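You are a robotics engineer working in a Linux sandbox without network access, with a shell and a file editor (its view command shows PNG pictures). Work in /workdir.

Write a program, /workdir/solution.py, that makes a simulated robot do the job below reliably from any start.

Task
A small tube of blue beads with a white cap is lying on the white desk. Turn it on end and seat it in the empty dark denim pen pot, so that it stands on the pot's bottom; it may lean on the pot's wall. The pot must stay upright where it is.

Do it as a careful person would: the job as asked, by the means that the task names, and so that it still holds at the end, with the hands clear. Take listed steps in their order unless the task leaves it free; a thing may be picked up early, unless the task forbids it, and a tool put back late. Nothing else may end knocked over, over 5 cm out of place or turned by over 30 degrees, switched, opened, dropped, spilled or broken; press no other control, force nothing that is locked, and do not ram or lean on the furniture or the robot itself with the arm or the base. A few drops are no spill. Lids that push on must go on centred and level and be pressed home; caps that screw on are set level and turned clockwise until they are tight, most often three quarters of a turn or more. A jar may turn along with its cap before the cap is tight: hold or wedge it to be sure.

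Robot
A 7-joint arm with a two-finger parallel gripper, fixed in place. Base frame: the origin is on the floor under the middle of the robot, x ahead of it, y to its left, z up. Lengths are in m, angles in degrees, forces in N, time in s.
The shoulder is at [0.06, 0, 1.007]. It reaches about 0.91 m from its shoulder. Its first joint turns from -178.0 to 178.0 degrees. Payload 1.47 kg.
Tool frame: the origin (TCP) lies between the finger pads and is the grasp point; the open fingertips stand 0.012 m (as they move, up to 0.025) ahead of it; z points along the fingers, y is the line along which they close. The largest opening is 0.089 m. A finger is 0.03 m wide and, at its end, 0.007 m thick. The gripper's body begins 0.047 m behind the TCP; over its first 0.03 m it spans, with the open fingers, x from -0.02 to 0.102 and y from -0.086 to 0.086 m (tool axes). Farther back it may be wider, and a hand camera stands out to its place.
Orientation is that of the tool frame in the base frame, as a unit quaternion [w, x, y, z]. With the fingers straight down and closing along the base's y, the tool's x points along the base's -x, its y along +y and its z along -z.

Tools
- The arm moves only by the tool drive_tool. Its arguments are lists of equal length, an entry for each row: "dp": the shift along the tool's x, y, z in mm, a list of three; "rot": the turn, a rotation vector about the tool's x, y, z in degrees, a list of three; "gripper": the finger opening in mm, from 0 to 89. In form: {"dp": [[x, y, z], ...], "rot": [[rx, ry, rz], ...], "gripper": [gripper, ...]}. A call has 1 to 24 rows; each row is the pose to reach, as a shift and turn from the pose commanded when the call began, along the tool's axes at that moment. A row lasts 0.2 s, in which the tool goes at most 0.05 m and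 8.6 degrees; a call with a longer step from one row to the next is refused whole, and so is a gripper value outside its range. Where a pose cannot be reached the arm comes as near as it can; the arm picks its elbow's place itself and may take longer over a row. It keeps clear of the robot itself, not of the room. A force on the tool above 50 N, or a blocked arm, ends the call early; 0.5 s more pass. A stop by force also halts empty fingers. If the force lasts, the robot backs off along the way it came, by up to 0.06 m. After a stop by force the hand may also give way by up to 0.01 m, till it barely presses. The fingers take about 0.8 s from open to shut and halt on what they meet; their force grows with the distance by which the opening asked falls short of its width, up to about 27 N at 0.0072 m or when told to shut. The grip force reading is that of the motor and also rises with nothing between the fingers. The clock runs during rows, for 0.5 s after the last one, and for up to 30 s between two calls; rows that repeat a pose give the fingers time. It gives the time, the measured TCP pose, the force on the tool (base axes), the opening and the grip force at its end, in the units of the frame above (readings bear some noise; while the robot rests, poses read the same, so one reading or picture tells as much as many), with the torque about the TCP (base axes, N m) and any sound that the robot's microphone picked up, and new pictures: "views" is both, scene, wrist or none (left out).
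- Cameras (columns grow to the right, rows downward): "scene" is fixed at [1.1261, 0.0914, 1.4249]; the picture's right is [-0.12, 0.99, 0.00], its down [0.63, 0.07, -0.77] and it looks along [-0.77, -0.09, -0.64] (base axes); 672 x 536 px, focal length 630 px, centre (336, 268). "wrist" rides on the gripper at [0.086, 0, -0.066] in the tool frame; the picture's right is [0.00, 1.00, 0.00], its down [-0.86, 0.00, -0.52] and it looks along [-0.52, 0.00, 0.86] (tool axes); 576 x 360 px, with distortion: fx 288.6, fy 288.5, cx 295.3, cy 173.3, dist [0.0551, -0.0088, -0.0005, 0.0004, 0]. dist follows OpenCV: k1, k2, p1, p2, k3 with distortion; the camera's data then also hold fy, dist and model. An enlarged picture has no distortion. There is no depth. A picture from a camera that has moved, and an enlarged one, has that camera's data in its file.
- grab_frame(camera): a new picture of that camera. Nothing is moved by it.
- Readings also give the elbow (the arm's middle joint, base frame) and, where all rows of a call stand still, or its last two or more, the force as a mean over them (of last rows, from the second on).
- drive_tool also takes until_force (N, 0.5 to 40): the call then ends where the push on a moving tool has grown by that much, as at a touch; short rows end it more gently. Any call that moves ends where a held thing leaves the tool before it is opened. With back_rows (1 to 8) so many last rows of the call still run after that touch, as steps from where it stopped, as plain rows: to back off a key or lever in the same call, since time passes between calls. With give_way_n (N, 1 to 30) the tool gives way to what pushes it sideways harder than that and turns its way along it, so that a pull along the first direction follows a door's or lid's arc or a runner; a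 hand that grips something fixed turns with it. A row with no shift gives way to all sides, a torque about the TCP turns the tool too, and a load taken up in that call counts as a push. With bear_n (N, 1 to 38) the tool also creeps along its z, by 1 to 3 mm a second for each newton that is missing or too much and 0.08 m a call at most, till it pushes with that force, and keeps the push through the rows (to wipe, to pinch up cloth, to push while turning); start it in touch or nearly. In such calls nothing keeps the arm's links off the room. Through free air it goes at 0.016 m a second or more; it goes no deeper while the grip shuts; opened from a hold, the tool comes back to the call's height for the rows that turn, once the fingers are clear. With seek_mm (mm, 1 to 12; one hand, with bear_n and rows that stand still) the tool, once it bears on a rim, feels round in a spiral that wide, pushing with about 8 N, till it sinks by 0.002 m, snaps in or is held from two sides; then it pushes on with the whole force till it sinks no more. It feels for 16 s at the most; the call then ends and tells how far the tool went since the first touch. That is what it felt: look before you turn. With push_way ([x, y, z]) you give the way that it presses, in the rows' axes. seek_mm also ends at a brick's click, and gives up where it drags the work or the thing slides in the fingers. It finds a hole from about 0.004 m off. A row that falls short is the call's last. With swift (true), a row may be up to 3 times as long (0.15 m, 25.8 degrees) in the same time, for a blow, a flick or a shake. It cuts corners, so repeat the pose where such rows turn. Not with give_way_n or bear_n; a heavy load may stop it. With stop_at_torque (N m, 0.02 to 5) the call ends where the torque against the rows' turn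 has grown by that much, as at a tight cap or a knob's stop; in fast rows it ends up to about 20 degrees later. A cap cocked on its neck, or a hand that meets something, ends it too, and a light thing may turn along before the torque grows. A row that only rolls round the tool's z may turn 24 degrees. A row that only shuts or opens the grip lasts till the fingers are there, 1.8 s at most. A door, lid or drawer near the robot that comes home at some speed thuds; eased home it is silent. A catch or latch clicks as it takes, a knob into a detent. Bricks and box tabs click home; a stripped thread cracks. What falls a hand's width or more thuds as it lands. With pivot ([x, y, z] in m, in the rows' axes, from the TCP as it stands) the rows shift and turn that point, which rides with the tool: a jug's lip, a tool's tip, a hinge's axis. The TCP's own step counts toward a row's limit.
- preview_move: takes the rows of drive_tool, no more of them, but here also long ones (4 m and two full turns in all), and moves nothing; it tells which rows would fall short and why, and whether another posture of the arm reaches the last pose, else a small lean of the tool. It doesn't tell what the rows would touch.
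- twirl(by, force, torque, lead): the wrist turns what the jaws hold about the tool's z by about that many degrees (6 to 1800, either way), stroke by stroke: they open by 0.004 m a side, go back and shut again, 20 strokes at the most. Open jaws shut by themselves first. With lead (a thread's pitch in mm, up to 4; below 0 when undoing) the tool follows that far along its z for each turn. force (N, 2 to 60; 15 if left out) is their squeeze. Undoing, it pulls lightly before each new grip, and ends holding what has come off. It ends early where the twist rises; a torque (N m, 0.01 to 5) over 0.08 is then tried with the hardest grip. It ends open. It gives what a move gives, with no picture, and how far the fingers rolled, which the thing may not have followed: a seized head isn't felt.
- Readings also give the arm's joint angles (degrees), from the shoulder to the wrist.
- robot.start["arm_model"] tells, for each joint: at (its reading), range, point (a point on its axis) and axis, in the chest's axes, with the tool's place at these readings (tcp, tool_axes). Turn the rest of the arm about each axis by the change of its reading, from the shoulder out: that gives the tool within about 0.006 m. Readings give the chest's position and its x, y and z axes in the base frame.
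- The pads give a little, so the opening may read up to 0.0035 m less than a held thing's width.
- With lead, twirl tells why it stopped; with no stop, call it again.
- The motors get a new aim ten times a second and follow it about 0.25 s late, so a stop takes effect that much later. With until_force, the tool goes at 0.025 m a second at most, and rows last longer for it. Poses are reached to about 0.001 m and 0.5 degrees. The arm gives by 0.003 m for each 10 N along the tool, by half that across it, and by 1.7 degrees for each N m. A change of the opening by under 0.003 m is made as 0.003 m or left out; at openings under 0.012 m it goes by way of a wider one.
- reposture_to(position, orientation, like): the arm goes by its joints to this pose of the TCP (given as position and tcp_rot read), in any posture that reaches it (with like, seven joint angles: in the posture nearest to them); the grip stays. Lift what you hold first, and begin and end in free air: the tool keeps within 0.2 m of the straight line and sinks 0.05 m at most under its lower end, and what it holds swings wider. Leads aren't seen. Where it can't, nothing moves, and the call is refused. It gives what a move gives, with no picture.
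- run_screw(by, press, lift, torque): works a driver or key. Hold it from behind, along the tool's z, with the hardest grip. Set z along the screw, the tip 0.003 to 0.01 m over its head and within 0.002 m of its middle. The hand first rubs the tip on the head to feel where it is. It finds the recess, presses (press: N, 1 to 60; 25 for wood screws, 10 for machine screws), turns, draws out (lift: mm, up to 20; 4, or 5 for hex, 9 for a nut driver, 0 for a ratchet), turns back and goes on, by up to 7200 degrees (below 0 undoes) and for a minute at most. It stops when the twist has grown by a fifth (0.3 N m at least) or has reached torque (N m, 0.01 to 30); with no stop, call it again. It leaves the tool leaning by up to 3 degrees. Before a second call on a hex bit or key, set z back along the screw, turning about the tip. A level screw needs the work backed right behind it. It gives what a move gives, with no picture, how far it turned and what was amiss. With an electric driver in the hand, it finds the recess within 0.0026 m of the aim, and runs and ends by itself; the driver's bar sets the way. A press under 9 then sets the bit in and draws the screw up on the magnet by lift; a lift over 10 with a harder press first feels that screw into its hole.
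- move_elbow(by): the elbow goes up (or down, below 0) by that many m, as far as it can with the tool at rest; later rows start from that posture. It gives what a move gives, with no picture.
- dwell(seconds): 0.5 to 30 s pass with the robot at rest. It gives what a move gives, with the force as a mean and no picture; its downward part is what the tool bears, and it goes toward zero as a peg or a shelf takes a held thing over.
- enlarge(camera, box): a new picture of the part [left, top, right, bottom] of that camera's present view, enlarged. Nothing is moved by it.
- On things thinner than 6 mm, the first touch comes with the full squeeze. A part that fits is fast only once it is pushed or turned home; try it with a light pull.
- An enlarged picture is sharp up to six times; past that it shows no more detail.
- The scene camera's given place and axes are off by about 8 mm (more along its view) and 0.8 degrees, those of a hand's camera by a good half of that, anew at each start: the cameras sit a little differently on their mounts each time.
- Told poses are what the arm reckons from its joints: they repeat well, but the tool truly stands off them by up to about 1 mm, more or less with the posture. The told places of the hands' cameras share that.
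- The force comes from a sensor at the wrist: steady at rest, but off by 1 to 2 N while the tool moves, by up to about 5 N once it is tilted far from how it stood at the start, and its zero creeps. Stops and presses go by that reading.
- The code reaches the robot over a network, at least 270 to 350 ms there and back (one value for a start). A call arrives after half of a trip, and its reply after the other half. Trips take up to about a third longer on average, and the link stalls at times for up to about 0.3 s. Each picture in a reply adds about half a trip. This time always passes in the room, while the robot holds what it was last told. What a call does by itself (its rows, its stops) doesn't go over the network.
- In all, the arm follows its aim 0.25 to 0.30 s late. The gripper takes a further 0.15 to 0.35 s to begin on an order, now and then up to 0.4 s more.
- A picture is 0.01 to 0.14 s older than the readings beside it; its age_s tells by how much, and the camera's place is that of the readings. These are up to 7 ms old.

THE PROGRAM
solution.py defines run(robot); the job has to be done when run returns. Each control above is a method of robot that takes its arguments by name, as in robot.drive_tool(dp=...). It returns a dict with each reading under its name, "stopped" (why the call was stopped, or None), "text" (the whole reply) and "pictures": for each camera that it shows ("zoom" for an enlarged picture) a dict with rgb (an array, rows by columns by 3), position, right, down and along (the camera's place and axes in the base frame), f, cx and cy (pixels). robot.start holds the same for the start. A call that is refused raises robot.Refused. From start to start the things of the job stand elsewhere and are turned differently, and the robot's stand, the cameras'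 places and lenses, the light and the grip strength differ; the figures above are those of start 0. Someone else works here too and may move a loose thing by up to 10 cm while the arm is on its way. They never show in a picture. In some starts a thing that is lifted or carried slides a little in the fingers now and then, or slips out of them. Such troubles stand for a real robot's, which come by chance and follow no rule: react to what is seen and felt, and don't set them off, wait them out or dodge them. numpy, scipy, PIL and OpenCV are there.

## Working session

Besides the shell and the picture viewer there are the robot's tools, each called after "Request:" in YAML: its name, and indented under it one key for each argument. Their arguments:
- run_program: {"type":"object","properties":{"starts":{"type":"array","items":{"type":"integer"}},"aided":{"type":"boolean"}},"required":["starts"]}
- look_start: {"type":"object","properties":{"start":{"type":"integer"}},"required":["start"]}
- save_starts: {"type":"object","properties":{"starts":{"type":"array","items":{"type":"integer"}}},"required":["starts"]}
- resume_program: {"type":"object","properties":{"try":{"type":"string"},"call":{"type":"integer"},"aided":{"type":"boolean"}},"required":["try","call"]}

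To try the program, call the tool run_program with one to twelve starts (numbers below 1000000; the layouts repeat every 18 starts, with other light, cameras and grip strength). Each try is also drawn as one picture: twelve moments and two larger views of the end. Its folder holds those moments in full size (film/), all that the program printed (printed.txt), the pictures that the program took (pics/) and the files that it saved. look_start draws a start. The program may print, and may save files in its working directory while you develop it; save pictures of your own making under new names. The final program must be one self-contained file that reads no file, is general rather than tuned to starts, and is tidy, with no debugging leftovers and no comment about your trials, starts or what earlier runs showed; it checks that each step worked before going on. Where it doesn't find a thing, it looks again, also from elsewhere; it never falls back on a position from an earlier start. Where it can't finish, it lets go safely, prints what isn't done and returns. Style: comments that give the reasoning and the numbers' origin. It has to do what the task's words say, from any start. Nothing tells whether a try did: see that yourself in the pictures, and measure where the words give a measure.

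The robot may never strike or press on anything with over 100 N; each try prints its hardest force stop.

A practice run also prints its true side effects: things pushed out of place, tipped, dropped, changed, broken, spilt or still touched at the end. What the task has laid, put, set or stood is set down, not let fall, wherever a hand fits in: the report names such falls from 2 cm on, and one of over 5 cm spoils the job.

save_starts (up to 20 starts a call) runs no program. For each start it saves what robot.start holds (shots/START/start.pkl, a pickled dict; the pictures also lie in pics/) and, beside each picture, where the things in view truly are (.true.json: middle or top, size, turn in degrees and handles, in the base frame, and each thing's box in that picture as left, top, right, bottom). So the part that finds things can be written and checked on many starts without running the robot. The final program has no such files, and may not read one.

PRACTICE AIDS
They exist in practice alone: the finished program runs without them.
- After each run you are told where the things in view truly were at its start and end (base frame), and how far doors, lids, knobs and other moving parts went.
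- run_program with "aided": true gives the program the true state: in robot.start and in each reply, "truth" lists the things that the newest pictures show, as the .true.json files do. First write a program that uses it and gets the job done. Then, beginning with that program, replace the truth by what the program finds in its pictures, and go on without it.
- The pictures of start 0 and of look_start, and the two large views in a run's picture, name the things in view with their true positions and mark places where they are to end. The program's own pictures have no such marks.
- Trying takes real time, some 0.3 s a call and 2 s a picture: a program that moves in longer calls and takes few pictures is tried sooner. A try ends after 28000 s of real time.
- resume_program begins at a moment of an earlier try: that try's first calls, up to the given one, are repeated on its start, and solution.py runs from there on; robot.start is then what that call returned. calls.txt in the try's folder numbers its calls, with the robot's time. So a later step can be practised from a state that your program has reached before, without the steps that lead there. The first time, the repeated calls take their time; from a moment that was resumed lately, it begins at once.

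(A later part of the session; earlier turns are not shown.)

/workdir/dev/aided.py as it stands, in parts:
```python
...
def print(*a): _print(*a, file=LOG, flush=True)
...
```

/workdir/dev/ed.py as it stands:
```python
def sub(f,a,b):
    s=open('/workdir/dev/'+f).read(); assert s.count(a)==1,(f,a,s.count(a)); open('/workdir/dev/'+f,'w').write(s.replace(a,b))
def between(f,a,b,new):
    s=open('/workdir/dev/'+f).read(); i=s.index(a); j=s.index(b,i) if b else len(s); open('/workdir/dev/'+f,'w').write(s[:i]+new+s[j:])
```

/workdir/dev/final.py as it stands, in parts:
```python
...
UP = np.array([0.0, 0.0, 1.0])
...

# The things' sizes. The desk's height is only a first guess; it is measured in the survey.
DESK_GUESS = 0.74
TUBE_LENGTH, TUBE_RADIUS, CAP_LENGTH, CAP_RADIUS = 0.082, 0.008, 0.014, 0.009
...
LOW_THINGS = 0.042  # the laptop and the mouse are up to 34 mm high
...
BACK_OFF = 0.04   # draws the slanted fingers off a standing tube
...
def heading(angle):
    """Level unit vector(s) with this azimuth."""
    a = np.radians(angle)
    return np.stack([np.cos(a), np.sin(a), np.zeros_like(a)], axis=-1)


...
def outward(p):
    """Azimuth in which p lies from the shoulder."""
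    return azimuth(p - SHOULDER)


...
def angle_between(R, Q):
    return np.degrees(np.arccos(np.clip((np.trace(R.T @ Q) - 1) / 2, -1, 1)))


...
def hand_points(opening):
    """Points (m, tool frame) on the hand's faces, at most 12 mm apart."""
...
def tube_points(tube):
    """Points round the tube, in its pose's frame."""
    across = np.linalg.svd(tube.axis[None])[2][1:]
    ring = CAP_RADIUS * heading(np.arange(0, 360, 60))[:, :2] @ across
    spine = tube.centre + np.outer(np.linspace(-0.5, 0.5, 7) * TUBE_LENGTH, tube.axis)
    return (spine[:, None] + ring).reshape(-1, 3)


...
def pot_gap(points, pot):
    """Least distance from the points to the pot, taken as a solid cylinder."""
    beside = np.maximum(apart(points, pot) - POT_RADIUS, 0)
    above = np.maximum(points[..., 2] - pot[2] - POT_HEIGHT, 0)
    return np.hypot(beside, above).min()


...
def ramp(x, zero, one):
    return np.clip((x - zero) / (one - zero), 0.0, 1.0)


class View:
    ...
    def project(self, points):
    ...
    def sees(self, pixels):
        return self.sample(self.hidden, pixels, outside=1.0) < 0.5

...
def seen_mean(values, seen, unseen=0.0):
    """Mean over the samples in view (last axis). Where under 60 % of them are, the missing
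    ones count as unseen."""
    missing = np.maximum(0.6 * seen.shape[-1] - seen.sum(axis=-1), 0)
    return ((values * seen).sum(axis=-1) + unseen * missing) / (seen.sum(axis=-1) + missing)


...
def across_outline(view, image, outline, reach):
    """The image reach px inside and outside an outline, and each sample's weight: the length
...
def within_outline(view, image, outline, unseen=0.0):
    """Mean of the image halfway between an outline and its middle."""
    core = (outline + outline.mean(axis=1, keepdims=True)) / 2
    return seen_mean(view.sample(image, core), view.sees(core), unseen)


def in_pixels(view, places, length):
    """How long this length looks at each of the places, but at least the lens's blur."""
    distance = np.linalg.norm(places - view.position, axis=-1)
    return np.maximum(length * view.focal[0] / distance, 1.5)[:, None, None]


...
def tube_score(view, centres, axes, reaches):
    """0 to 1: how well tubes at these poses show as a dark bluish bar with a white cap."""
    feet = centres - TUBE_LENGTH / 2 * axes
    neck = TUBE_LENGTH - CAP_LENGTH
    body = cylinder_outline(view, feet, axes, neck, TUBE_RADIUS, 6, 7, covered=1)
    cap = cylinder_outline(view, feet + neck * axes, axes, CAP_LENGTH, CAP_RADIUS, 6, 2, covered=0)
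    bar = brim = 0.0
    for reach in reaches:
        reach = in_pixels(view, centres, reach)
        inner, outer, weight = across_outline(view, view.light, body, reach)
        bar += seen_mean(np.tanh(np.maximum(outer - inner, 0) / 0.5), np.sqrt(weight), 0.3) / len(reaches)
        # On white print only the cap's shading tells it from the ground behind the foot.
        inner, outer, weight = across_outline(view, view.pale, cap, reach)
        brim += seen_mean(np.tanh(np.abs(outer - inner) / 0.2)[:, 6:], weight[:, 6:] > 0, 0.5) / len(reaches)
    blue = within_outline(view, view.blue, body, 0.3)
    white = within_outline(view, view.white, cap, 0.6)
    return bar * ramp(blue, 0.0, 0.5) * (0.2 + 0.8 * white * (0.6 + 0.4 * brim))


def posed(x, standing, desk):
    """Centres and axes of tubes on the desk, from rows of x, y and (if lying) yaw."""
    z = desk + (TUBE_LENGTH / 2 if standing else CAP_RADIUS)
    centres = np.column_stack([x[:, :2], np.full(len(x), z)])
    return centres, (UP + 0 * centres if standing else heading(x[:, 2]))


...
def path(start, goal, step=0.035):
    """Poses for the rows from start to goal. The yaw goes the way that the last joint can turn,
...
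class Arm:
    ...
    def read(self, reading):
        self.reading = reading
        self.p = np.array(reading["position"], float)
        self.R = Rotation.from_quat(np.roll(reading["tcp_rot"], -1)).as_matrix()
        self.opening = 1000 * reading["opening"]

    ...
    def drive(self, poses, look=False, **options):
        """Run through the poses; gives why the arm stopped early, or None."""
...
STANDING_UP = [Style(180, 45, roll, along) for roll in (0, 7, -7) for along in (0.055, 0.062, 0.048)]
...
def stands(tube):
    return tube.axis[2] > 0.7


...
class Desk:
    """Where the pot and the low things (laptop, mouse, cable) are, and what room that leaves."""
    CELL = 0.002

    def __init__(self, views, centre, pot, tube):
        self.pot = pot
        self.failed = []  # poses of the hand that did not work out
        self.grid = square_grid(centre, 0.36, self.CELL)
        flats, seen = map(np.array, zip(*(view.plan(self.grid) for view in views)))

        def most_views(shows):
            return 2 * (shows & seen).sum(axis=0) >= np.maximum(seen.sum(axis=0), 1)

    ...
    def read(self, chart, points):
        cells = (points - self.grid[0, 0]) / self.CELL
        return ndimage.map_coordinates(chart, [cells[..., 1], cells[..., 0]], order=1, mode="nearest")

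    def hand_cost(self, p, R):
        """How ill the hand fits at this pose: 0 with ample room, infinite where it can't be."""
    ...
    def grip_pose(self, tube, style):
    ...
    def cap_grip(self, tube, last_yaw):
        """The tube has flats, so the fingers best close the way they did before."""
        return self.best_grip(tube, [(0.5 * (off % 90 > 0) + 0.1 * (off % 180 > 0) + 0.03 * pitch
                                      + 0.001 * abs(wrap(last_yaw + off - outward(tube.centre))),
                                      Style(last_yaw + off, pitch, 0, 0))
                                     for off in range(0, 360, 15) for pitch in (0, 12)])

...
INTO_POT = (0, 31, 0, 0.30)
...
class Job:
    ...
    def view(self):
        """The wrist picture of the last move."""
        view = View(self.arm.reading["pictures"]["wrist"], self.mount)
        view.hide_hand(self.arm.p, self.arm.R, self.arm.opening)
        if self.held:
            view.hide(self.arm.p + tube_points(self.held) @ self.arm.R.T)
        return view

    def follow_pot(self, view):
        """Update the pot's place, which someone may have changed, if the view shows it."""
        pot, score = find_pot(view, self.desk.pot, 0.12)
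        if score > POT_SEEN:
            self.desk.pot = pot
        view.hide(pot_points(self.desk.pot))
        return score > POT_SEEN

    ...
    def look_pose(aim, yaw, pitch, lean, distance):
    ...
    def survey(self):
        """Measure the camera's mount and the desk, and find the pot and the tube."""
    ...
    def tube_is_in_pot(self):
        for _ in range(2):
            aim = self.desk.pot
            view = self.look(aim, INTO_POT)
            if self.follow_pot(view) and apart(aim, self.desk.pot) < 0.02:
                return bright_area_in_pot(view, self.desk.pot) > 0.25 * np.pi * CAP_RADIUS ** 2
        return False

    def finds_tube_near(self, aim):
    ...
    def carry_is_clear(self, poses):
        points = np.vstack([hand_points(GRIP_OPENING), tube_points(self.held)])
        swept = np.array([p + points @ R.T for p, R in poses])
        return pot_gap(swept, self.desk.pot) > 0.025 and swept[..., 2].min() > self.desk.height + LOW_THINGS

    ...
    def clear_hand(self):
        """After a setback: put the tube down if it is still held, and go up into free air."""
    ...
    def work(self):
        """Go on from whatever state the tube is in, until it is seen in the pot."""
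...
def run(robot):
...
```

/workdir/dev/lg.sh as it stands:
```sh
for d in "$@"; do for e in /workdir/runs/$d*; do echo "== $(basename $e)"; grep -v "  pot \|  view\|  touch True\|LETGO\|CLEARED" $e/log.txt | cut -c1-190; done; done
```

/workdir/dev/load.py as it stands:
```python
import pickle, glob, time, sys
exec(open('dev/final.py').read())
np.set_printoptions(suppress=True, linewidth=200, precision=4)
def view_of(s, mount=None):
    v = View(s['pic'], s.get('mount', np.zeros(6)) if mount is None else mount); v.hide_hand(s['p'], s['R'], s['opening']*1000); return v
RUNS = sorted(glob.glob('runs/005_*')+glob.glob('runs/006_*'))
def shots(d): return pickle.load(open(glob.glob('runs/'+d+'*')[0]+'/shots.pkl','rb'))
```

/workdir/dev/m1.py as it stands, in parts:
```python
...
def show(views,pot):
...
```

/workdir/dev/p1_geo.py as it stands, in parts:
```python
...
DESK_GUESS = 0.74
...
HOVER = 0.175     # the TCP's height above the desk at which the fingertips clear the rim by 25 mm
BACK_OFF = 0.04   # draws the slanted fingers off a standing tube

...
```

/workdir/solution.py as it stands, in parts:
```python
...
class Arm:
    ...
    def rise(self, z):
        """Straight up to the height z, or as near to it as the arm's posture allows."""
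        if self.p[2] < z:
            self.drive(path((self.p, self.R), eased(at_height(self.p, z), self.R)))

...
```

```bash
cd /workdir && sed -n 780,1200p solution.py
```

```text
                if cost >= best[0]:
                    continue
                if stands(tube):
                    cost += self.hand_cost(p - BACK_OFF * R[:, 2], R) + self.cap_grip(tube, outward(spot) + yaw)[0]
                else:
                    cost += self.lying_grip(tube, may_shift=False)[0]
                best = min(best, (cost, (p, R)), key=lambda b: b[0])
        return best[1]


# ---------------------------------------------------------------- the job

# Looks at the desk, as (yaw from outward, pitch, outward lean, distance). They differ in all of
# these, so that the camera's mount shows in them, and all but the overview are slanted, as a
# standing tube's body doesn't show from straight above.
OVERVIEW = (0, 38, 0, 0.42)
SLANTED_LOOKS = [(100, 10, 18, 0.33), (0, 4, 0, 0.28), (-100, 10, 18, 0.37)]
INTO_POT = (0, 31, 0, 0.30)

# The things score 0.6 to 0.95 when well in view and look-alikes up to about 0.5. Right at the
# place where the tube is expected, nothing else comes over 0.2.
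POT_SEEN, TUBE_FOUND, TUBE_STILL_THERE = 0.65, 0.5, 0.3


class Job:
    def __init__(self, robot):
        self.robot, self.arm = robot, Arm(robot)
        self.mount = np.zeros(6)
        self.desk = None
        self.tube = None      # on the desk; None while its place is in doubt
        self.last_place = None
        self.held = None      # the tube in the tool frame, while it is gripped
        self.taken_at = None  # the hand's pose at that grip
        self.last_yaw = 0.0   # the hand's yaw when it last let go of the tube

    # ---- looking

    def view(self):
        """The wrist picture of the last move."""
        view = View(self.arm.reading["pictures"]["wrist"], self.mount)
        view.hide_hand(self.arm.p, self.arm.R, self.arm.opening)
        if self.held:
            view.hide(self.arm.p + tube_points(self.held) @ self.arm.R.T)
        return view

    def follow_pot(self, view):
        """Update the pot's place, which someone may have changed, if the view shows it."""
        pot, score = find_pot(view, self.desk.pot, 0.12)
        if score > POT_SEEN:
            self.desk.pot = pot
        view.hide(pot_points(self.desk.pot))
        return score > POT_SEEN

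    @staticmethod
    def look_pose(aim, yaw, pitch, lean, distance):
        side = np.cross(heading(outward(aim)), UP)
        for more in range(0, 40, 2):
            R = turn(side, lean + more) @ tool_frame(outward(aim) + yaw, pitch)
            p = aim - R @ (CAMERA_AT + distance * CAMERA_ALONG)
            if reachable(p, R):
                break
        return p, R

    def look(self, aim, look):
        self.arm.grip = WIDE_OPEN
        self.travel(*self.look_pose(aim, *look))
        return self.view()

    def slanted_looks(self):
        """In the order that starts on the side to which the hand is turned."""
        return SLANTED_LOOKS[::1 if swing_and_yaw(self.arm.p, self.arm.R)[1] > -20 else -1]

    def overview(self):
        """A wrist view with the pot in it: where the scene camera has it, else from a sweep."""
        middle = at_height(SHOULDER, DESK_GUESS)
        scene = View(self.robot.grab_frame(camera="scene")["pictures"]["scene"])
        aims = [find_pot(scene, middle + 0.45 * heading(0), 0.6)[0]]
        aims += [middle + 0.6 * heading(angle) for angle in (0, 35, 70, -35, -70)]
        self.arm.unfold(*self.look_pose(aims[0], *OVERVIEW))
        for aim in aims:
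            view = self.look(aim, OVERVIEW)
            pot, score = find_pot(view, aim, 0.35)
            if score > POT_SEEN:
                return view, pot
        raise NotFound("the pot is nowhere to be seen")

    def survey(self):
        """Measure the camera's mount and the desk, and find the pot and the tube."""
        view, pot = self.overview()
        tube = find_tube([view], pot, 0.3)
        centre = at_height((pot + tube.centre) / 2, pot[2]) if tube.score > TUBE_FOUND else pot
        views = [view] + [self.look(centre, look) for look in self.slanted_looks()]
        calibration = calibrate(views, centre)
        if calibration is None:
            raise NotFound("the views of the desk don't fit together")
        self.mount, centre[2] = calibration

        fits = [find_pot(view, at_height(pot, centre[2]), 0.12) for view in views]
        pot = next((foot for foot, score in fits[::-1] if score > POT_SEEN), at_height(pot, centre[2]))
        for view in views:
            view.hide(pot_points(pot))
        tube = find_tube(views, centre, 0.3)
        self.desk = Desk(views, centre, pot, tube)
        self.tube = tube if tube.score > TUBE_FOUND else None
        self.last_place = centre

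    def tube_is_in_pot(self):
        for _ in range(2):
            aim = self.desk.pot
            view = self.look(aim, INTO_POT)
            if self.follow_pot(view) and apart(aim, self.desk.pot) < 0.02:
                return bright_area_in_pot(view, self.desk.pot) > 0.25 * np.pi * CAP_RADIUS ** 2
        return False

    def finds_tube_near(self, aim):
        views = []
        for look in self.slanted_looks():
            views.append(self.look(aim, look))
            self.follow_pot(views[-1])
            if len(views) > 1:
                tube = find_tube(views, aim, 0.25)
                if tube.score > TUBE_FOUND:
                    self.tube = tube
                    return True
        return False

    def search(self):
        """Look for the tube where it was last, then in the pot, then all round. Gives whether
        it is in the pot."""
        near = at_height(self.last_place, self.desk.height)
        if self.finds_tube_near(near):
            return False
        if self.tube_is_in_pot():
            return True
        if any(self.finds_tube_near(near + 0.2 * heading(outward(near) + angle)) for angle in (90, -90, 180, 0)):
            return False
        raise NotFound("the tube is nowhere to be seen")

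    def check_tube(self):
        """Take the tube's exact pose from the last picture; it may have been moved meanwhile."""
        view = self.view()
        self.follow_pot(view)
        standing = stands(self.tube)
        start = np.append(self.tube.centre[:2], [] if standing else [azimuth(self.tube.axis)])
        self.tube = fit_tube([view], start, standing, self.desk.height)
        if self.tube.score < TUBE_STILL_THERE:
            raise Setback("the tube is not where it was")

    # ---- handling

    def travel(self, p, R):
        """Rise, cross over to above the pose and take a picture there. The tube is carried as low
        as the pot and the low things allow, so that it doesn't bounce far if it slips."""
        arm = self.arm
        desk = self.desk.height if self.desk else DESK_GUESS
        for z in desk + (np.arange(0.06, 0.28, 0.015) if self.held else np.array([HOVER])):
            up = eased(at_height(arm.p, max(arm.p[2], z)), arm.R)
            over = eased(at_height(p, max(p[2], z)), R)
            if not self.held or self.carry_is_clear([up] + path(up, over, 0.02)):
                break
        route = path((arm.p, arm.R), up) + path(up, over) + path(over, (p, R))
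        if (arm.is_twisted() and not self.held) or not arm.can_follow(route):
            # Going by the joints, the hand may sink by 0.05 m, and the tube hangs 0.1 m under it.
            high = desk + POT_HEIGHT + 0.17
            arm.rise(high)
            arm.unfold(*eased(at_height(p, high), R))
        elif up[0][2] > arm.p[2] + 0.002:
            arm.go(*up)
        arm.go(*over, look=True)

    def carry_is_clear(self, poses):
        points = np.vstack([hand_points(GRIP_OPENING), tube_points(self.held)])
        swept = np.array([p + points @ R.T for p, R in poses])
        return pot_gap(swept, self.desk.pot) > 0.025 and swept[..., 2].min() > self.desk.height + LOW_THINGS

    def take(self, style):
        """Grip the tube, looking at it from above and again just before the fingers get there."""
        if style is None:
            raise Setback("no grip on the tube is within reach")
        arm, desk = self.arm, self.desk
        self.last_place = self.tube.centre
        pose = desk.grip_pose(self.tube, style)
        desk.failed.append(pose)  # struck off again once the grip has worked

        def checked_pose():
            self.check_tube()
            p, R = desk.grip_pose(self.tube, style)
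            if pot_gap(p + hand_points(GRIP_OPENING) @ R.T, desk.pot) < 0.003:
                raise Setback("the pot is in the hand's way")
            return p, R

        arm.grip = GRIP_OPENING
        self.travel(*pose)
        p, R = checked_pose()
        arm.go_gently(*eased(p + 0.022 * UP, R), look=True)  # the fingertips just above the tube
        p, R = checked_pose()
        arm.go_gently(*eased(p + 0.020 * UP, R))
        if stands(self.tube):
            arm.go_gently(p, R)
        else:
            # The tube is thin, so the fingers feel for the desk and close 1 mm above it.
            arm.go_gently(p + 0.007 * UP, R)
            if not arm.touch_down(0.015):
                raise Setback("the fingers found no desk under the tube")
            # What lies under a finger can only make the desk feel higher, so a lower height is
            # the truer one. The arm runs on by 1.5 mm after the touch.
            sunk = np.clip(p[2] - arm.p[2] - 0.0015, 0, 0.004) * UP
            desk.pot, self.tube = desk.pot - sunk, self.tube._replace(centre=self.tube.centre - sunk)
            arm.go(arm.p + 0.001 * UP, R)
        arm.set_grip(0)
        if not arm.holds_tube():
            arm.set_grip(GRIP_OPENING)
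            raise Setback("the fingers missed the tube")
        desk.failed.pop()
        # Closing has brought the tube into the fingers' middle plane.
        self.held = Tube((self.tube.centre - arm.p) @ arm.R * [1, 0, 1],
                         unit(self.tube.axis @ arm.R * [1, 0, 1]), 1.0)
        self.taken_at, self.tube = (arm.p, arm.R), None

    def lower(self, p, R):
        """Lower the held tube till it bears, which it should with the hand at this pose. It may
        have slid down in the fingers, so the last 15 mm are felt."""
        self.arm.go_gently(*eased(p + 0.015 * UP, R))
        if not self.arm.touch_down(0.025):
            raise Setback("the tube found nothing to rest on")

    def let_go(self):
        """Open on the desk and draw the fingers off the tube."""
        arm = self.arm
        tube = Tube(arm.p + arm.R @ self.held.centre, arm.R @ self.held.axis, 1.0)
        self.held, self.last_place, self.last_yaw = None, tube.centre, azimuth(arm.R[:, 0])
        arm.set_grip(GRIP_OPENING)
        if stands(tube):
            arm.go_gently(arm.p - BACK_OFF * arm.R[:, 2], arm.R)
        self.tube = tube

    def stand_or_shift(self):
        """Stand the lying tube up, or else lay it where it can be stood up from."""
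        _, style = self.desk.lying_grip(self.tube)
        self.take(style)
        pitch = style.pitch - 90 if style in STANDING_UP else style.pitch
        pose = self.desk.place(self.held, pitch, self.taken_at)
        if pose is None:
            self.desk.failed.append(self.taken_at)
            raise Setback("there is no free spot for the tube")
        self.desk.failed.append(pose)  # struck off again once the tube bears
        self.travel(*pose)
        self.lower(*pose)
        self.desk.failed.pop()
        self.let_go()

    def seat(self):
        """Take the standing tube by its cap and set it down in the pot."""
        arm, desk = self.arm, self.desk
        _, style = desk.cap_grip(self.tube, self.last_yaw)
        self.take(style)
        foot = self.held.centre - TUBE_LENGTH / 2 * self.held.axis

        def pose(height):
            """The foot on the pot's axis. With the camera's side outward, a lean is in the fingers'
            plane and takes no room in the pot."""
            for lean in range(style.pitch, 35):
                R = tool_frame(outward(desk.pot), lean)
                p = desk.pot + height * UP - R @ foot
                if reachable(p, R):
                    break
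            return p, R

        def pot_is_there(aim):
            return self.follow_pot(self.view()) and apart(aim, desk.pot) < 0.008

        # The pot is looked at from above, from higher up if it isn't there, and once more with
        # the tube half in and the fingers still above the rim.
        for attempt in range(5):
            aim = desk.pot
            self.travel(*pose(POT_HEIGHT + 0.026 + 0.05 * (attempt % 2)))
            if pot_is_there(aim):
                arm.go_gently(*pose(POT_HEIGHT / 2), look=True)
                if pot_is_there(aim):
                    break
        else:
            raise Setback("the pot is not where it was")
        p, R = pose(POT_FLOOR)
        self.lower(p, R)
        # The linkage is about to meet the rim, so the fingers open by only 2.5 mm a side.
        arm.go(arm.p + 0.001 * UP, R)
        self.held, self.last_place = None, desk.pot
        arm.set_grip(arm.opening + 5)
        arm.go_gently(*eased(arm.p + 0.07 * UP, R))

    def clear_hand(self):
        """After a setback: put the tube down if it is still held, and go up into free air."""
        arm = self.arm
        if self.held and arm.holds_tube():
            try:
                self.travel(*self.taken_at)
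                self.lower(*self.taken_at)
            except Setback:
                if arm.holds_tube():  # with no way back, it is set down where the hand is
                    arm.touch_down(arm.p[2] - self.desk.height)
            if arm.holds_tube():
                self.let_go()
        if self.held:
            self.held, self.last_place = None, arm.p
        self.tube = None
        if self.desk:
            arm.rise(self.desk.height + HOVER)

    def work(self):
        """Go on from whatever state the tube is in, until it is seen in the pot."""
        if self.desk is None:
            self.survey()
        for _ in range(5):  # three grips are enough: to shift it, to stand it up and to seat it
            if self.tube is None and self.search():
                return
            if stands(self.tube):
                self.seat()
                if self.tube_is_in_pot():
                    return
            else:
                self.stand_or_shift()
        raise Setback("the tube is getting no nearer to the pot")


def run(robot):
    job = Job(robot)
    setbacks = []
    while len(setbacks) < 20 and sum(isinstance(each, NotFound) for each in setbacks) < 3:
        try:
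            job.work()
            print("The tube is in the pot.")
            return
        except Setback as setback:
            setbacks.append(setback)
            print(f"Setback: {setback}.")
        with suppress(Setback):  # the next move meets the same trouble, if it lasts
            job.clear_hand()
    print(f"Not done: the tube is not in the pot, as {setbacks[-1]}.")
```

```bash
cd /workdir && cat dev/sh.py | head -30; bash dev/lg.sh 012_start26 | head -90; python3 dev/sh.py 012_start26 9 10 11 12; ls shots | head -30; python3 - <<'E'
import json,glob
s=set()
for f in glob.glob('/workdir/shots/*/pics/*scene*.true.json')+glob.glob('/workdir/shots/*/*scene*.true.json'):
    d=json.load(open(f))
    items=d if isinstance(d,list) else d.get('things',d)
    for it in (items if isinstance(items,list) else items.values()):
        s.add((it.get('name'),str(it.get('size'))))
for x in sorted(s): print(x)
E
```

```text
# usage: sh.py RUN idx... -> pics/sh.png
exec(open('dev/load.py').read())
cells=[]
S=shots(sys.argv[1])
for k in map(int,sys.argv[2:]):
    v=view_of(S[k]); im=np.clip(v.rgb*1.15,0,255).astype(np.uint8)[...,::-1].copy()
    cv2.putText(im,'%s %d'%(sys.argv[1],k),(3,14),0,0.5,(0,255,255),1); cells.append(im)
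cols=min(3,len(cells))
while len(cells)%cols: cells.append(cells[0]*0)
cv2.imwrite('pics/sh.png',np.vstack([np.hstack(cells[k:k+cols]) for k in range(0,len(cells),cols)]))
== 012_start26
UNFOLD [46.3, 1.3, -9.3, 117.9, 0.5, 22.7, -0.3] 4.4 None
SURVEY desk 0.7436 mount [ 0.3  4.9 -4.4] [ 0.48  0.03 -0.16] pot [0.6055 0.4125 0.7436] tube [0.5032 0.4521 0.7526] yaw 141 z 0.00 sc 0.89 cpu 6.9
UNFOLD [72.0, 38.0, -15.4, 62.9, -35.2, 88.2, 102.1] 32.3 None
  check [0.5038 0.4521 0.7526] yaw 140 z 0.00 sc 0.89 
  check [0.5035 0.4515 0.7526] yaw 142 z 0.00 sc 0.89 
TAKE (180.0, 45.0, 0.0, 0.055) open 15.9 held [-0.0015  0.      0.0267] [-0.7087 -0.     -0.7056]
  place (array([0.4926, 0.5143, 0.8025]), -149) cpu 0.3
LOWER err -1.5 at [0.4929 0.5144 0.801 ] force [-0.1, -0.3, 0.0]
UNFOLD [49.0, 44.0, 4.2, 43.8, -3.2, 84.3, -29.2] 77.1 None
  check [0.4965 0.5343 0.7837] yaw 0 z 1.00 sc 0.56 
  check [0.4961 0.5337 0.7837] yaw 0 z 1.00 sc 0.70 
TAKE (81.112, 0.0, 0.0, 0.0) open 15.9 held [0.0002 0.     0.0551] [-0.0004 -0.     -1.    ]
   ! go [0.6036 0.4093 0.9977] at [0.5564 0.4645 0.9971] ang 19.6 [43.8, 44.4, -1.7, 48.6, 1.6, 83.5, -14.1] [-0.2, -0.4, -0.4] 0.0 stopped in row 4: the held thing left the tool; the comman
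SEARCH False [0.59   0.5069 0.7517] yaw 9 z 0.00 sc 0.90  cpu 0.7
   ! check_tube: the tube is not where it was
   ! take: the tube is not where it was
   ! take: the tube is not where it was
SEARCH False [0.589  0.5068 0.7517] yaw 9 z 0.00 sc 0.89  cpu 2.5
  check [0.5887 0.5059 0.7517] yaw 11 z 0.00 sc 0.63 
  check [0.5893 0.5065 0.7517] yaw 8 z 0.00 sc 0.86 
TAKE (0.0, 30.0, -20.0, 0.026) open 20.4 held [-0.0025 -0.      0.0306] [0.8685 0.     0.4956]
  place (array([0.4862, 0.5359, 0.7803]), 91) cpu 1.6
LOWER err 1.2 at [0.4865 0.5355 0.7815] force [-0.5, 0.0, 0.6]
  check [0.4759 0.541  0.7509] yaw 145 z 0.00 sc 0.93 
  check [0.4762 0.541  0.7509] yaw 145 z 0.00 sc 0.95 
TAKE (180.0, 45.0, 7.0, 0.048) open 18.0 held [-0.0092 -0.      0.0244] [-0.7067 -0.     -0.7075]
  place (array([0.4787, 0.5103, 0.7954]), -134) cpu 0.2
LOWER err -1.0 at [0.4791 0.5104 0.7944] force [-0.5, 0.0, 0.6]
  check [0.4767 0.5344 0.7829] yaw 0 z 1.00 sc 0.59 
  check [0.4764 0.5334 0.7829] yaw 0 z 1.00 sc 0.73 
TAKE (97.271, 0.0, 0.0, 0.0) open 18.0 held [-0.0005  0.      0.0555] [ 0.0025  0.     -1.    ]
LOWER err -1.3 at [0.6059 0.4127 0.8421] force [-0.4, -0.5, 0.4]
  area 267
INPOT True
0
1
10
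11
12
13
14
15
16
17
2
3
4
5
6
7
8
9
('denim pen pot', '[0.084, 0.084, 0.125]')
('desk mat', '[0.57, 0.295, 0.002]')
('mouse', '[0.062, 0.103, 0.034]')
('tube of seed beads', '[0.016, 0.082, 0.018]')
```

View /workdir/pics/sh.png

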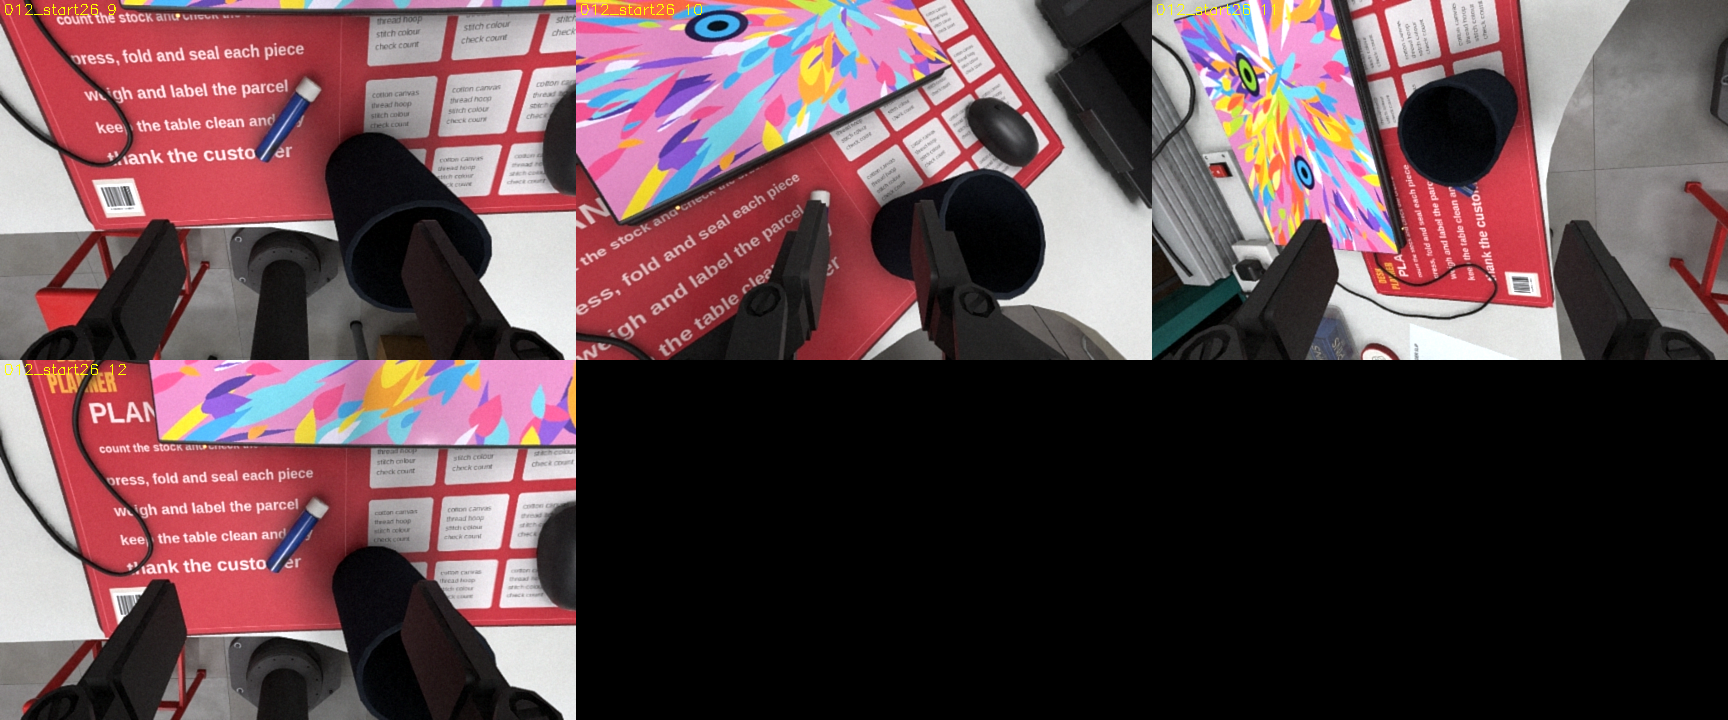

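```bash
cd /workdir && cat dev/ed.py dev/build.sh; awk 'length>100 {print FILENAME":"FNR": "length}' dev/p[1-6]*.py | wc -l; awk 'length>104 {print FILENAME":"FNR": "$0}' dev/p[1-6]*.py; tail -3 dev/p2_view.py | cat -A | cut -c1-60; head -3 dev/p3_find.py | cat -A | cut -c1-60; cat dev/p9_dev.py
```

```text
def sub(f,a,b):
    s=open('/workdir/dev/'+f).read(); assert s.count(a)==1,(f,a,s.count(a)); open('/workdir/dev/'+f,'w').write(s.replace(a,b))
def between(f,a,b,new):
    s=open('/workdir/dev/'+f).read(); i=s.index(a); j=s.index(b,i) if b else len(s); open('/workdir/dev/'+f,'w').write(s[:i]+new+s[j:])
cd /workdir/dev; cat p1_geo.py p2_view.py p3_find.py p4_arm.py p5_plan.py p6_job.py > final.py
if [ "$1" = dev ]; then cat final.py p9_dev.py > ../solution.py; else cp final.py ../solution.py; fi
python3 -c "import ast;ast.parse(open('/workdir/solution.py').read())"; wc -l final.py
28
dev/p2_view.py:36:         self.blue = ramp((np.minimum(b - g, b - 0.5 * r) - 5) / (b + 25), 0.02, 0.14) * ramp(g, 150, 110)
dev/p3_find.py:108:         bar += seen_mean(np.tanh(np.maximum(outer - inner, 0) / 0.5), np.sqrt(weight), 0.3) / len(reaches)
dev/p3_find.py:111:         brim += seen_mean(np.tanh(np.abs(outer - inner) / 0.2)[:, 6:], weight[:, 6:] > 0, 0.5) / len(reaches)
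dev/p3_find.py:128:         return np.array([tube_score(view, *posed(x, standing, desk), (0.0012, 0.003)) for view in views])
dev/p3_old.py:28:     graze = np.degrees(np.arccos(POT_RADIUS / np.maximum(apart(view.position, feet), POT_RADIUS)))[:, None]
dev/p3_old.py:35:     outline = view.project(feet[:, None] + (POT_RADIUS - 0.0005) * heading(angle) + height[:, None] * UP)
dev/p3_old.py:90:     body = read(view.blue, np.linspace(0.003, neck - 0.003, 12), TUBE_RADIUS * across, TUBE_RADIUS * forward)
dev/p3_old.py:91:     beside = read(view.blue, np.linspace(0.004, neck - 0.004, 8), [-0.013, -0.010, 0.010, 0.013], [0] * 4)
dev/p4_arm.py:113:         return bool(self.drive(path((self.p, self.R), (self.p - depth * UP, self.R), 0.001), until_force=2.5))
dev/p5_plan.py:43:         bare = most_views(ndimage.median_filter(plain, (1, 3, 3)) & ~ndimage.maximum_filter(line, (1, 3, 3)))
dev/p5_plan.py:77:         failures = sum(np.linalg.norm(p - q) < 0.025 and angle_between(R, Q) < 12 for q, Q in self.failed)
dev/p5_plan.py:101:             best = min(best, (cost + self.hand_cost(*self.grip_pose(tube, style)), style), key=lambda b: b[0])
dev/p5_plan.py:108:             options += [(1 + 0.02 * abs(s.roll) + 0.004 * abs(s.pitch) + 3 * abs(s.along - TUBE_LENGTH / 2), s)
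dev/p5_plan.py:139:                 tube = tube._replace(centre=spot + (TUBE_LENGTH / 2 if stands(tube) else CAP_RADIUS) * UP)
dev/p5_plan.py:146:                     cost += self.hand_cost(p - BACK_OFF * R[:, 2], R) + self.cap_grip(tube, outward(spot) + yaw)[0]
dev/p6_job.py:127:         if any(self.finds_tube_near(near + 0.2 * heading(outward(near) + angle)) for angle in (90, -90, 180, 0)):
dev/p6_job.py:166:         return pot_gap(swept, self.desk.pot) > 0.025 and swept[..., 2].min() > self.desk.height + LOW_THINGS
            return None$
    return found[:6], centre[2] + found[6]$
$
$
$
# ----------------------------------------------------------


# ======== development logging (not part of the final program)
import pickle, time, traceback
LOG = open('log.txt', 'w')
def log(*a): print(*a, file=LOG, flush=True)
np.set_printoptions(suppress=True, linewidth=200, precision=4)
SHOTS = []
def _wrap(cls, name, show=None):
    f = getattr(cls, name)
    def g(self, *a, **k):
        t0 = time.process_time()
        try:
            r = f(self, *a, **k)
        except Setback as e:
            log('   ! %s: %s' % (name, e)); raise
        if show: show(self, r, a, time.process_time() - t0)
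        return r
    setattr(cls, name, g)
def _truth(r, key):
    for t in r.get('truth') or []:
        if t['name'].startswith(key): return t
def _tube(t): return 'None' if t is None else '%s yaw %.0f z %.2f sc %.2f' % (t.centre, azimuth(t.axis), t.axis[2], t.score)
def _cmp(job):
    t = _truth(job.arm.reading, 'tube')
    return '' if t is None or job.tube is None else ' ERR %s' % np.round(1000 * (job.tube.centre - t['centre']), 1)
def _view(job, r, a, dt):
    rd = job.arm.reading
    SHOTS.append(dict(pic=rd['pictures']['wrist'], p=job.arm.p, R=job.arm.R, opening=rd['opening'], truth=rd.get('truth'), mount=job.mount, clock=rd['clock'], held=job.held and tuple(job.held)))
    log('  view %d t=%.0f p %s j %s' % (len(SHOTS) - 1, rd['clock'], job.arm.p, np.round(rd['joint angles']).astype(int)))
_wrap(Job, 'view', _view)
def _survey(j, r, a, dt):
    d = j.desk
    log('SURVEY desk %.4f mount %s %s pot %s tube %s%s cpu %.1f' % (d.height, np.round(1000 * j.mount[:3], 1), np.round(np.degrees(j.mount[3:]), 2), d.pot, _tube(j.tube), _cmp(j), dt))
    cv2.imwrite('map.png', np.dstack([np.clip(d.room * 3000, 0, 255), (d.room > 0) * 120, (d.clearance < 0) * 255]).astype(np.uint8)[::-1])
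_wrap(Job, 'survey', _survey)
_wrap(Job, 'search', lambda j, r, a, dt: log('SEARCH', r, _tube(j.tube), _cmp(j), 'cpu %.1f' % dt))
_wrap(Job, 'check_tube', lambda j, r, a, dt: log('  check', _tube(j.tube), _cmp(j)))
_wrap(Job, 'follow_pot', lambda j, r, a, dt: log('  pot', r, j.desk.pot))
_wrap(Job, 'take', lambda j, r, a, dt: log('TAKE', tuple(np.round(a[0], 3).tolist()), 'open %.1f' % j.arm.opening, 'held', j.held.centre, j.held.axis))
_wrap(Job, 'lower', lambda j, r, a, dt: log('LOWER err %.1f' % (1000 * (j.arm.p[2] - a[0][2])), 'at', j.arm.p, 'force', j.arm.reading['wrist_force']))
_wrap(Job, 'let_go', lambda j, r, a, dt: log('LETGO', _tube(j.tube)))
_wrap(Job, 'clear_hand', lambda j, r, a, dt: log('CLEARED', j.arm.p))
_wrap(Job, 'tube_is_in_pot', lambda j, r, a, dt: log('INPOT', r))
_wrap(Arm, 'touch_down', lambda j, r, a, dt: log('  touch', r, 'lowest %.4f' % (j.p[2] + (hand_points(GRIP_OPENING) @ j.R[2]).min())))
_wrap(Arm, 'unfold', lambda j, r, a, dt: log('UNFOLD', j.reading['joint angles'], j.reading['clock'], j.reading['stopped']))
_wrap(Desk, 'place', lambda j, r, a, dt: log('  place', r and (r[0], round(float(swing_and_yaw(*r)[1]))), 'cpu %.1f' % dt))
def _true_state(j, r, a, dt):
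    if j.robot.start.get('truth'):
        g = j.robot.grab_frame(camera='wrist'); t = _truth(g, 'tube'); q = _truth(g, 'denim')
        if t: log('    true tube', t['centre'], 'tilt', t['tilt'], 'in hand', np.round(1000 * (t['centre'] - j.arm.p) @ j.arm.R, 1), 'pot', q and q['centre'], 'tcp', j.arm.p, j.arm.reading['wrist_torque'])
_wrap(Job, 'take', _true_state); _wrap(Job, 'lower', _true_state)
_call = Arm.call
def _call2(self, tool, **a):
    r = _call(self, tool, **a)
    if 'would fall short' in r and (len(SHOTS) == 0 or any(c.isdigit() for c in r['would fall short'])): log('  PREVIEW', r['text'])
    return r
Arm.call = _call2
_go = Arm.go
def _go2(self, p, R, *a, **k):
    try: _go(self, p, R, *a, **k)
    except Setback:
        log('   ! go', p, 'at', self.p, 'ang %.1f' % angle_between(self.R, R), self.reading['joint angles'], self.reading['wrist_force'], self.reading['opening'], self.reading['stopped']); raise
Arm.go = _go2
_area = bright_area_in_pot
def bright_area_in_pot(v, p):
    r = _area(v, p); log('  area %.0f' % (r * 1e6)); return r
_run = run
def run(robot):
    try: _run(robot)
    finally: pickle.dump(SHOTS, open('shots.pkl', 'wb'))
```

```bash
cd /workdir && cp dev/final.py dev/final_v1.py && python3 - <<'E'
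exec(open('dev/ed.py').read())
s=open('dev/p2_view.py').read().rstrip('\n')+'\n'; open('dev/p2_view.py','w').write(s)
sub('p1_geo.py',"# The things' sizes. The desk's height is only a first guess; it is measured in the survey.",
 "# The things' measured sizes. The desk is first taken to be of the usual height; the survey\n# then measures it.")
sub('p2_view.py',"""        self.blue = ramp((np.minimum(b - g, b - 0.5 * r) - 5) / (b + 25), 0.02, 0.14) * ramp(g, 150, 110)
""","""        excess = (np.minimum(b - g, b - 0.5 * r) - 5) / (b + 25)
        self.blue = ramp(excess, 0.02, 0.14) * ramp(g, 150, 110)
""")
between('p3_find.py',"    bar = brim = 0.0\n","    blue = within_outline(view, view.blue","""    bar, brim = [], []
    for reach in reaches:
        reach = in_pixels(view, centres, reach)
        inner, outer, weight = across_outline(view, view.light, body, reach)
        bar.append(seen_mean(np.tanh(np.maximum(outer - inner, 0) / 0.5), np.sqrt(weight), 0.3))
        # On white print only the cap's shading tells it from the ground behind the foot.
        inner, outer, weight = across_outline(view, view.pale, cap, reach)
        brim.append(seen_mean(np.tanh(np.abs(outer - inner) / 0.2)[:, 6:], weight[:, 6:] > 0, 0.5))
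    bar, brim = np.mean(bar, axis=0), np.mean(brim, axis=0)
""")
sub('p3_find.py',"""        return np.array([tube_score(view, *posed(x, standing, desk), (0.0012, 0.003)) for view in views])
""","""        poses = posed(x, standing, desk)
        return np.array([tube_score(view, *poses, (0.0012, 0.003)) for view in views])
""")
sub('p4_arm.py',"""        return bool(self.drive(path((self.p, self.R), (self.p - depth * UP, self.R), 0.001), until_force=2.5))
""","""        poses = path((self.p, self.R), (self.p - depth * UP, self.R), 0.001)
        return bool(self.drive(poses, until_force=2.5))
""")
sub('p5_plan.py',"""        bare = most_views(ndimage.median_filter(plain, (1, 3, 3)) & ~ndimage.maximum_filter(line, (1, 3, 3)))
""","""        bare = most_views(ndimage.median_filter(plain, (1, 3, 3))
                          & ~ndimage.maximum_filter(line, (1, 3, 3)))
""")
sub('p5_plan.py',"""        failures = sum(np.linalg.norm(p - q) < 0.025 and angle_between(R, Q) < 12 for q, Q in self.failed)
""","""        failures = sum(np.linalg.norm(p - q) < 0.025 and angle_between(R, Q) < 12
                       for q, Q in self.failed)
""")
sub('p5_plan.py',"""            best = min(best, (cost + self.hand_cost(*self.grip_pose(tube, style)), style), key=lambda b: b[0])
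""","""            cost += self.hand_cost(*self.grip_pose(tube, style))
            if cost < best[0]:
                best = cost, style
""")
sub('p5_plan.py',"""            options += [(1 + 0.02 * abs(s.roll) + 0.004 * abs(s.pitch) + 3 * abs(s.along - TUBE_LENGTH / 2), s)
                        for s in SHIFTING if s not in STANDING_UP]
""","""            options += [(1 + 0.02 * abs(s.roll) + 0.004 * abs(s.pitch)
                         + 3 * abs(s.along - TUBE_LENGTH / 2), s)
                        for s in SHIFTING if s not in STANDING_UP]
""")
sub('p5_plan.py',"""                tube = tube._replace(centre=spot + (TUBE_LENGTH / 2 if stands(tube) else CAP_RADIUS) * UP)
""","""                height = TUBE_LENGTH / 2 if stands(tube) else CAP_RADIUS
                tube = tube._replace(centre=spot + height * UP)
""")
sub('p5_plan.py',"""                    cost += self.hand_cost(p - BACK_OFF * R[:, 2], R) + self.cap_grip(tube, outward(spot) + yaw)[0]
""","""                    cost += self.hand_cost(p - BACK_OFF * R[:, 2], R)
                    cost += self.cap_grip(tube, outward(spot) + yaw)[0]
""")
sub('p5_plan.py',"""                best = min(best, (cost, (p, R)), key=lambda b: b[0])
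""","""                if cost < best[0]:
                    best = cost, (p, R)
""")
sub('p5_plan.py',"""    \"\"\"Where the pot and the low things (laptop, mouse, cable) are, and what room that leaves.\"\"\"
""","""    \"\"\"Where the pot and the low things (laptop, mouse, cable) are, and what room that leaves.
    Grips and places are ranked by a cost in which 1 stands for the trouble of one more grip.\"\"\"
""")
sub('p6_job.py',"""        if any(self.finds_tube_near(near + 0.2 * heading(outward(near) + angle)) for angle in (90, -90, 180, 0)):
            return False
""","""        around = near + 0.2 * heading(outward(near) + np.array([90, -90, 180, 0]))
        if any(self.finds_tube_near(aim) for aim in around):
            return False
""")
sub('p6_job.py',"""        return pot_gap(swept, self.desk.pot) > 0.025 and swept[..., 2].min() > self.desk.height + LOW_THINGS
""","""        return (pot_gap(swept, self.desk.pot) > 0.025
                and swept[..., 2].min() > self.desk.height + LOW_THINGS)
""")
sub('p6_job.py',"""        self.follow_pot(view)
        standing = stands(self.tube)
""","""        self.follow_pot(view)
        if view.sees(view.project(tube_points(self.tube))).mean() < 0.3:
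            return  # a finger or the pot covers it; the next look or the grip itself will tell
        standing = stands(self.tube)
""")
sub('p6_job.py',"""    def tube_is_in_pot(self):
        for _ in range(2):
""","""    def tube_is_in_pot(self):
        \"\"\"Look into the pot for the white cap, of which a quarter at least must show.\"\"\"
        for _ in range(2):
""")
sub('p6_job.py',"""    def finds_tube_near(self, aim):
""","""    def finds_tube_near(self, aim):
        \"\"\"Take slanted looks at aim until two of them agree on the tube.\"\"\"
""")
sub('p6_job.py',"""    def carry_is_clear(self, poses):
""","""    def carry_is_clear(self, poses):
        \"\"\"Whether hand and tube pass over the low things and 25 mm clear of the pot.\"\"\"
""")
between('p6_job.py',"def run(robot):",None,'''def run(robot):
    job = Job(robot)
    setbacks = []
    # The limits are far above what chance brings; they only end a hopeless case.
    while len(setbacks) < 20 and sum(isinstance(each, NotFound) for each in setbacks) < 3:
        try:
            job.work()
            print("The tube is in the pot.")
            return
        except Setback as setback:
            setbacks.append(setback)
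            print(f"Setback: {setback}.")
        finally:
            with suppress(Setback):  # the next move meets the same trouble, if it lasts
                job.clear_hand()
    print(f"Not done: the tube is not in the pot, as {setbacks[-1]}.")
''')
E
grep -n "def clear_hand" -A18 dev/p6_job.py; python3 - <<'E'
import os
os.chdir('/workdir')
exec(open('dev/load.py').read())
# how high is the hand at the final look?
pot=np.array([0.6,0.41,0.741])
p,R=Job.look_pose(pot,*INTO_POT); print(p-pot, pot_gap(p+hand_points(89)@R.T,pot))
pot=np.array([0.45,0.1,0.741])
p,R=Job.look_pose(pot,*INTO_POT); print(p-pot, pot_gap(p+hand_points(89)@R.T,pot))
E
```

```text
290:    def clear_hand(self):
291-        """After a setback: put the tube down if it is still held, and go up into free air."""
292-        arm = self.arm
293-        if self.held and arm.holds_tube():
294-            try:
295-                self.travel(*self.taken_at)
296-                self.lower(*self.taken_at)
297-            except Setback:
298-                if arm.holds_tube():  # with no way back, it is set down where the hand is
299-                    arm.touch_down(arm.p[2] - self.desk.height)
300-            if arm.holds_tube():
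301-                self.let_go()
302-        if self.held:
303-            self.held, self.last_place = None, arm.p
304-        self.tube = None
305-        if self.desk:
306-            arm.rise(self.desk.height + HOVER)
307-
308-    def work(self):
[-0.0302 -0.023   0.1991] 0.04711119668137843
[-0.0368 -0.0094  0.1991] 0.04711119668137843
```

```bash
cd /workdir && python3 - <<'E'
exec(open('dev/ed.py').read())
between('p6_job.py',"def run(robot):",None,'''def run(robot):
    job = Job(robot)
    done, setbacks = False, []
    # The limits are far above what chance brings; they only end a hopeless case.
    while not done and len(setbacks) < 20 and sum(isinstance(s, NotFound) for s in setbacks) < 3:
        try:
            job.work()
            done = True
        except Setback as setback:
            setbacks.append(setback)
            print(f"Setback: {setback}.")
            with suppress(Setback):  # the next move meets the same trouble, if it lasts
                job.clear_hand()
    with suppress(Setback):
        job.arm.rise(DESK_GUESS + PARKED)
    if done:
        print("The tube is in the pot.")
    else:
        print(f"Not done: the tube is not in the pot, as {setbacks[-1]}.")
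''')
sub('p1_geo.py',"BACK_OFF = 0.04 ","PARKED = 0.30     # the same at the end, with the hand well clear of everything\nBACK_OFF = 0.04 ")
E
bash dev/build.sh; awk 'length>104' solution.py; sed -n 40,56p solution.py; python3 - <<'E'
import ast,re
src=open('/workdir/solution.py').read()
t=ast.parse(src)
names=[]
for n in t.body:
    if isinstance(n,(ast.FunctionDef,ast.ClassDef)):
        names.append(n.name)
        if isinstance(n,ast.ClassDef): names+= [m.name for m in n.body if isinstance(m,ast.FunctionDef)]
    elif isinstance(n,ast.Assign):
        for tg in n.targets:
            names+=[e.id for e in (tg.elts if isinstance(tg,ast.Tuple) else [tg])]
    elif isinstance(n,(ast.Import,ast.ImportFrom)):
        names+=[a.asname or a.name for a in n.names]
print([x for x in names if len(re.findall(r'\b'+x+r'\b',src))<2])
E
```

```text
1143 final.py
# then measures it.
DESK_GUESS = 0.74
TUBE_LENGTH, TUBE_RADIUS, CAP_LENGTH, CAP_RADIUS = 0.082, 0.008, 0.014, 0.009
POT_RADIUS, POT_HEIGHT, POT_WALL, POT_FLOOR = 0.042, 0.125, 0.004, 0.005
LOW_THINGS = 0.042  # the laptop and the mouse are up to 34 mm high

WIDE_OPEN, GRIP_OPENING = 89, 36  # mm; the latter leaves 9 mm on each side of the cap
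# So much of the cap is taken between the fingertips. With more, the linkage would meet the
# pot's rim before the tube's foot is on the bottom.
CAP_GRIP = 0.011
HOVER = 0.175     # the TCP's height above the desk at which the fingertips clear the rim by 25 mm
PARKED = 0.30     # the same at the end, with the hand well clear of everything
BACK_OFF = 0.04   # draws the slanted fingers off a standing tube


# ---------------------------------------------------------------- geometry

[]
```

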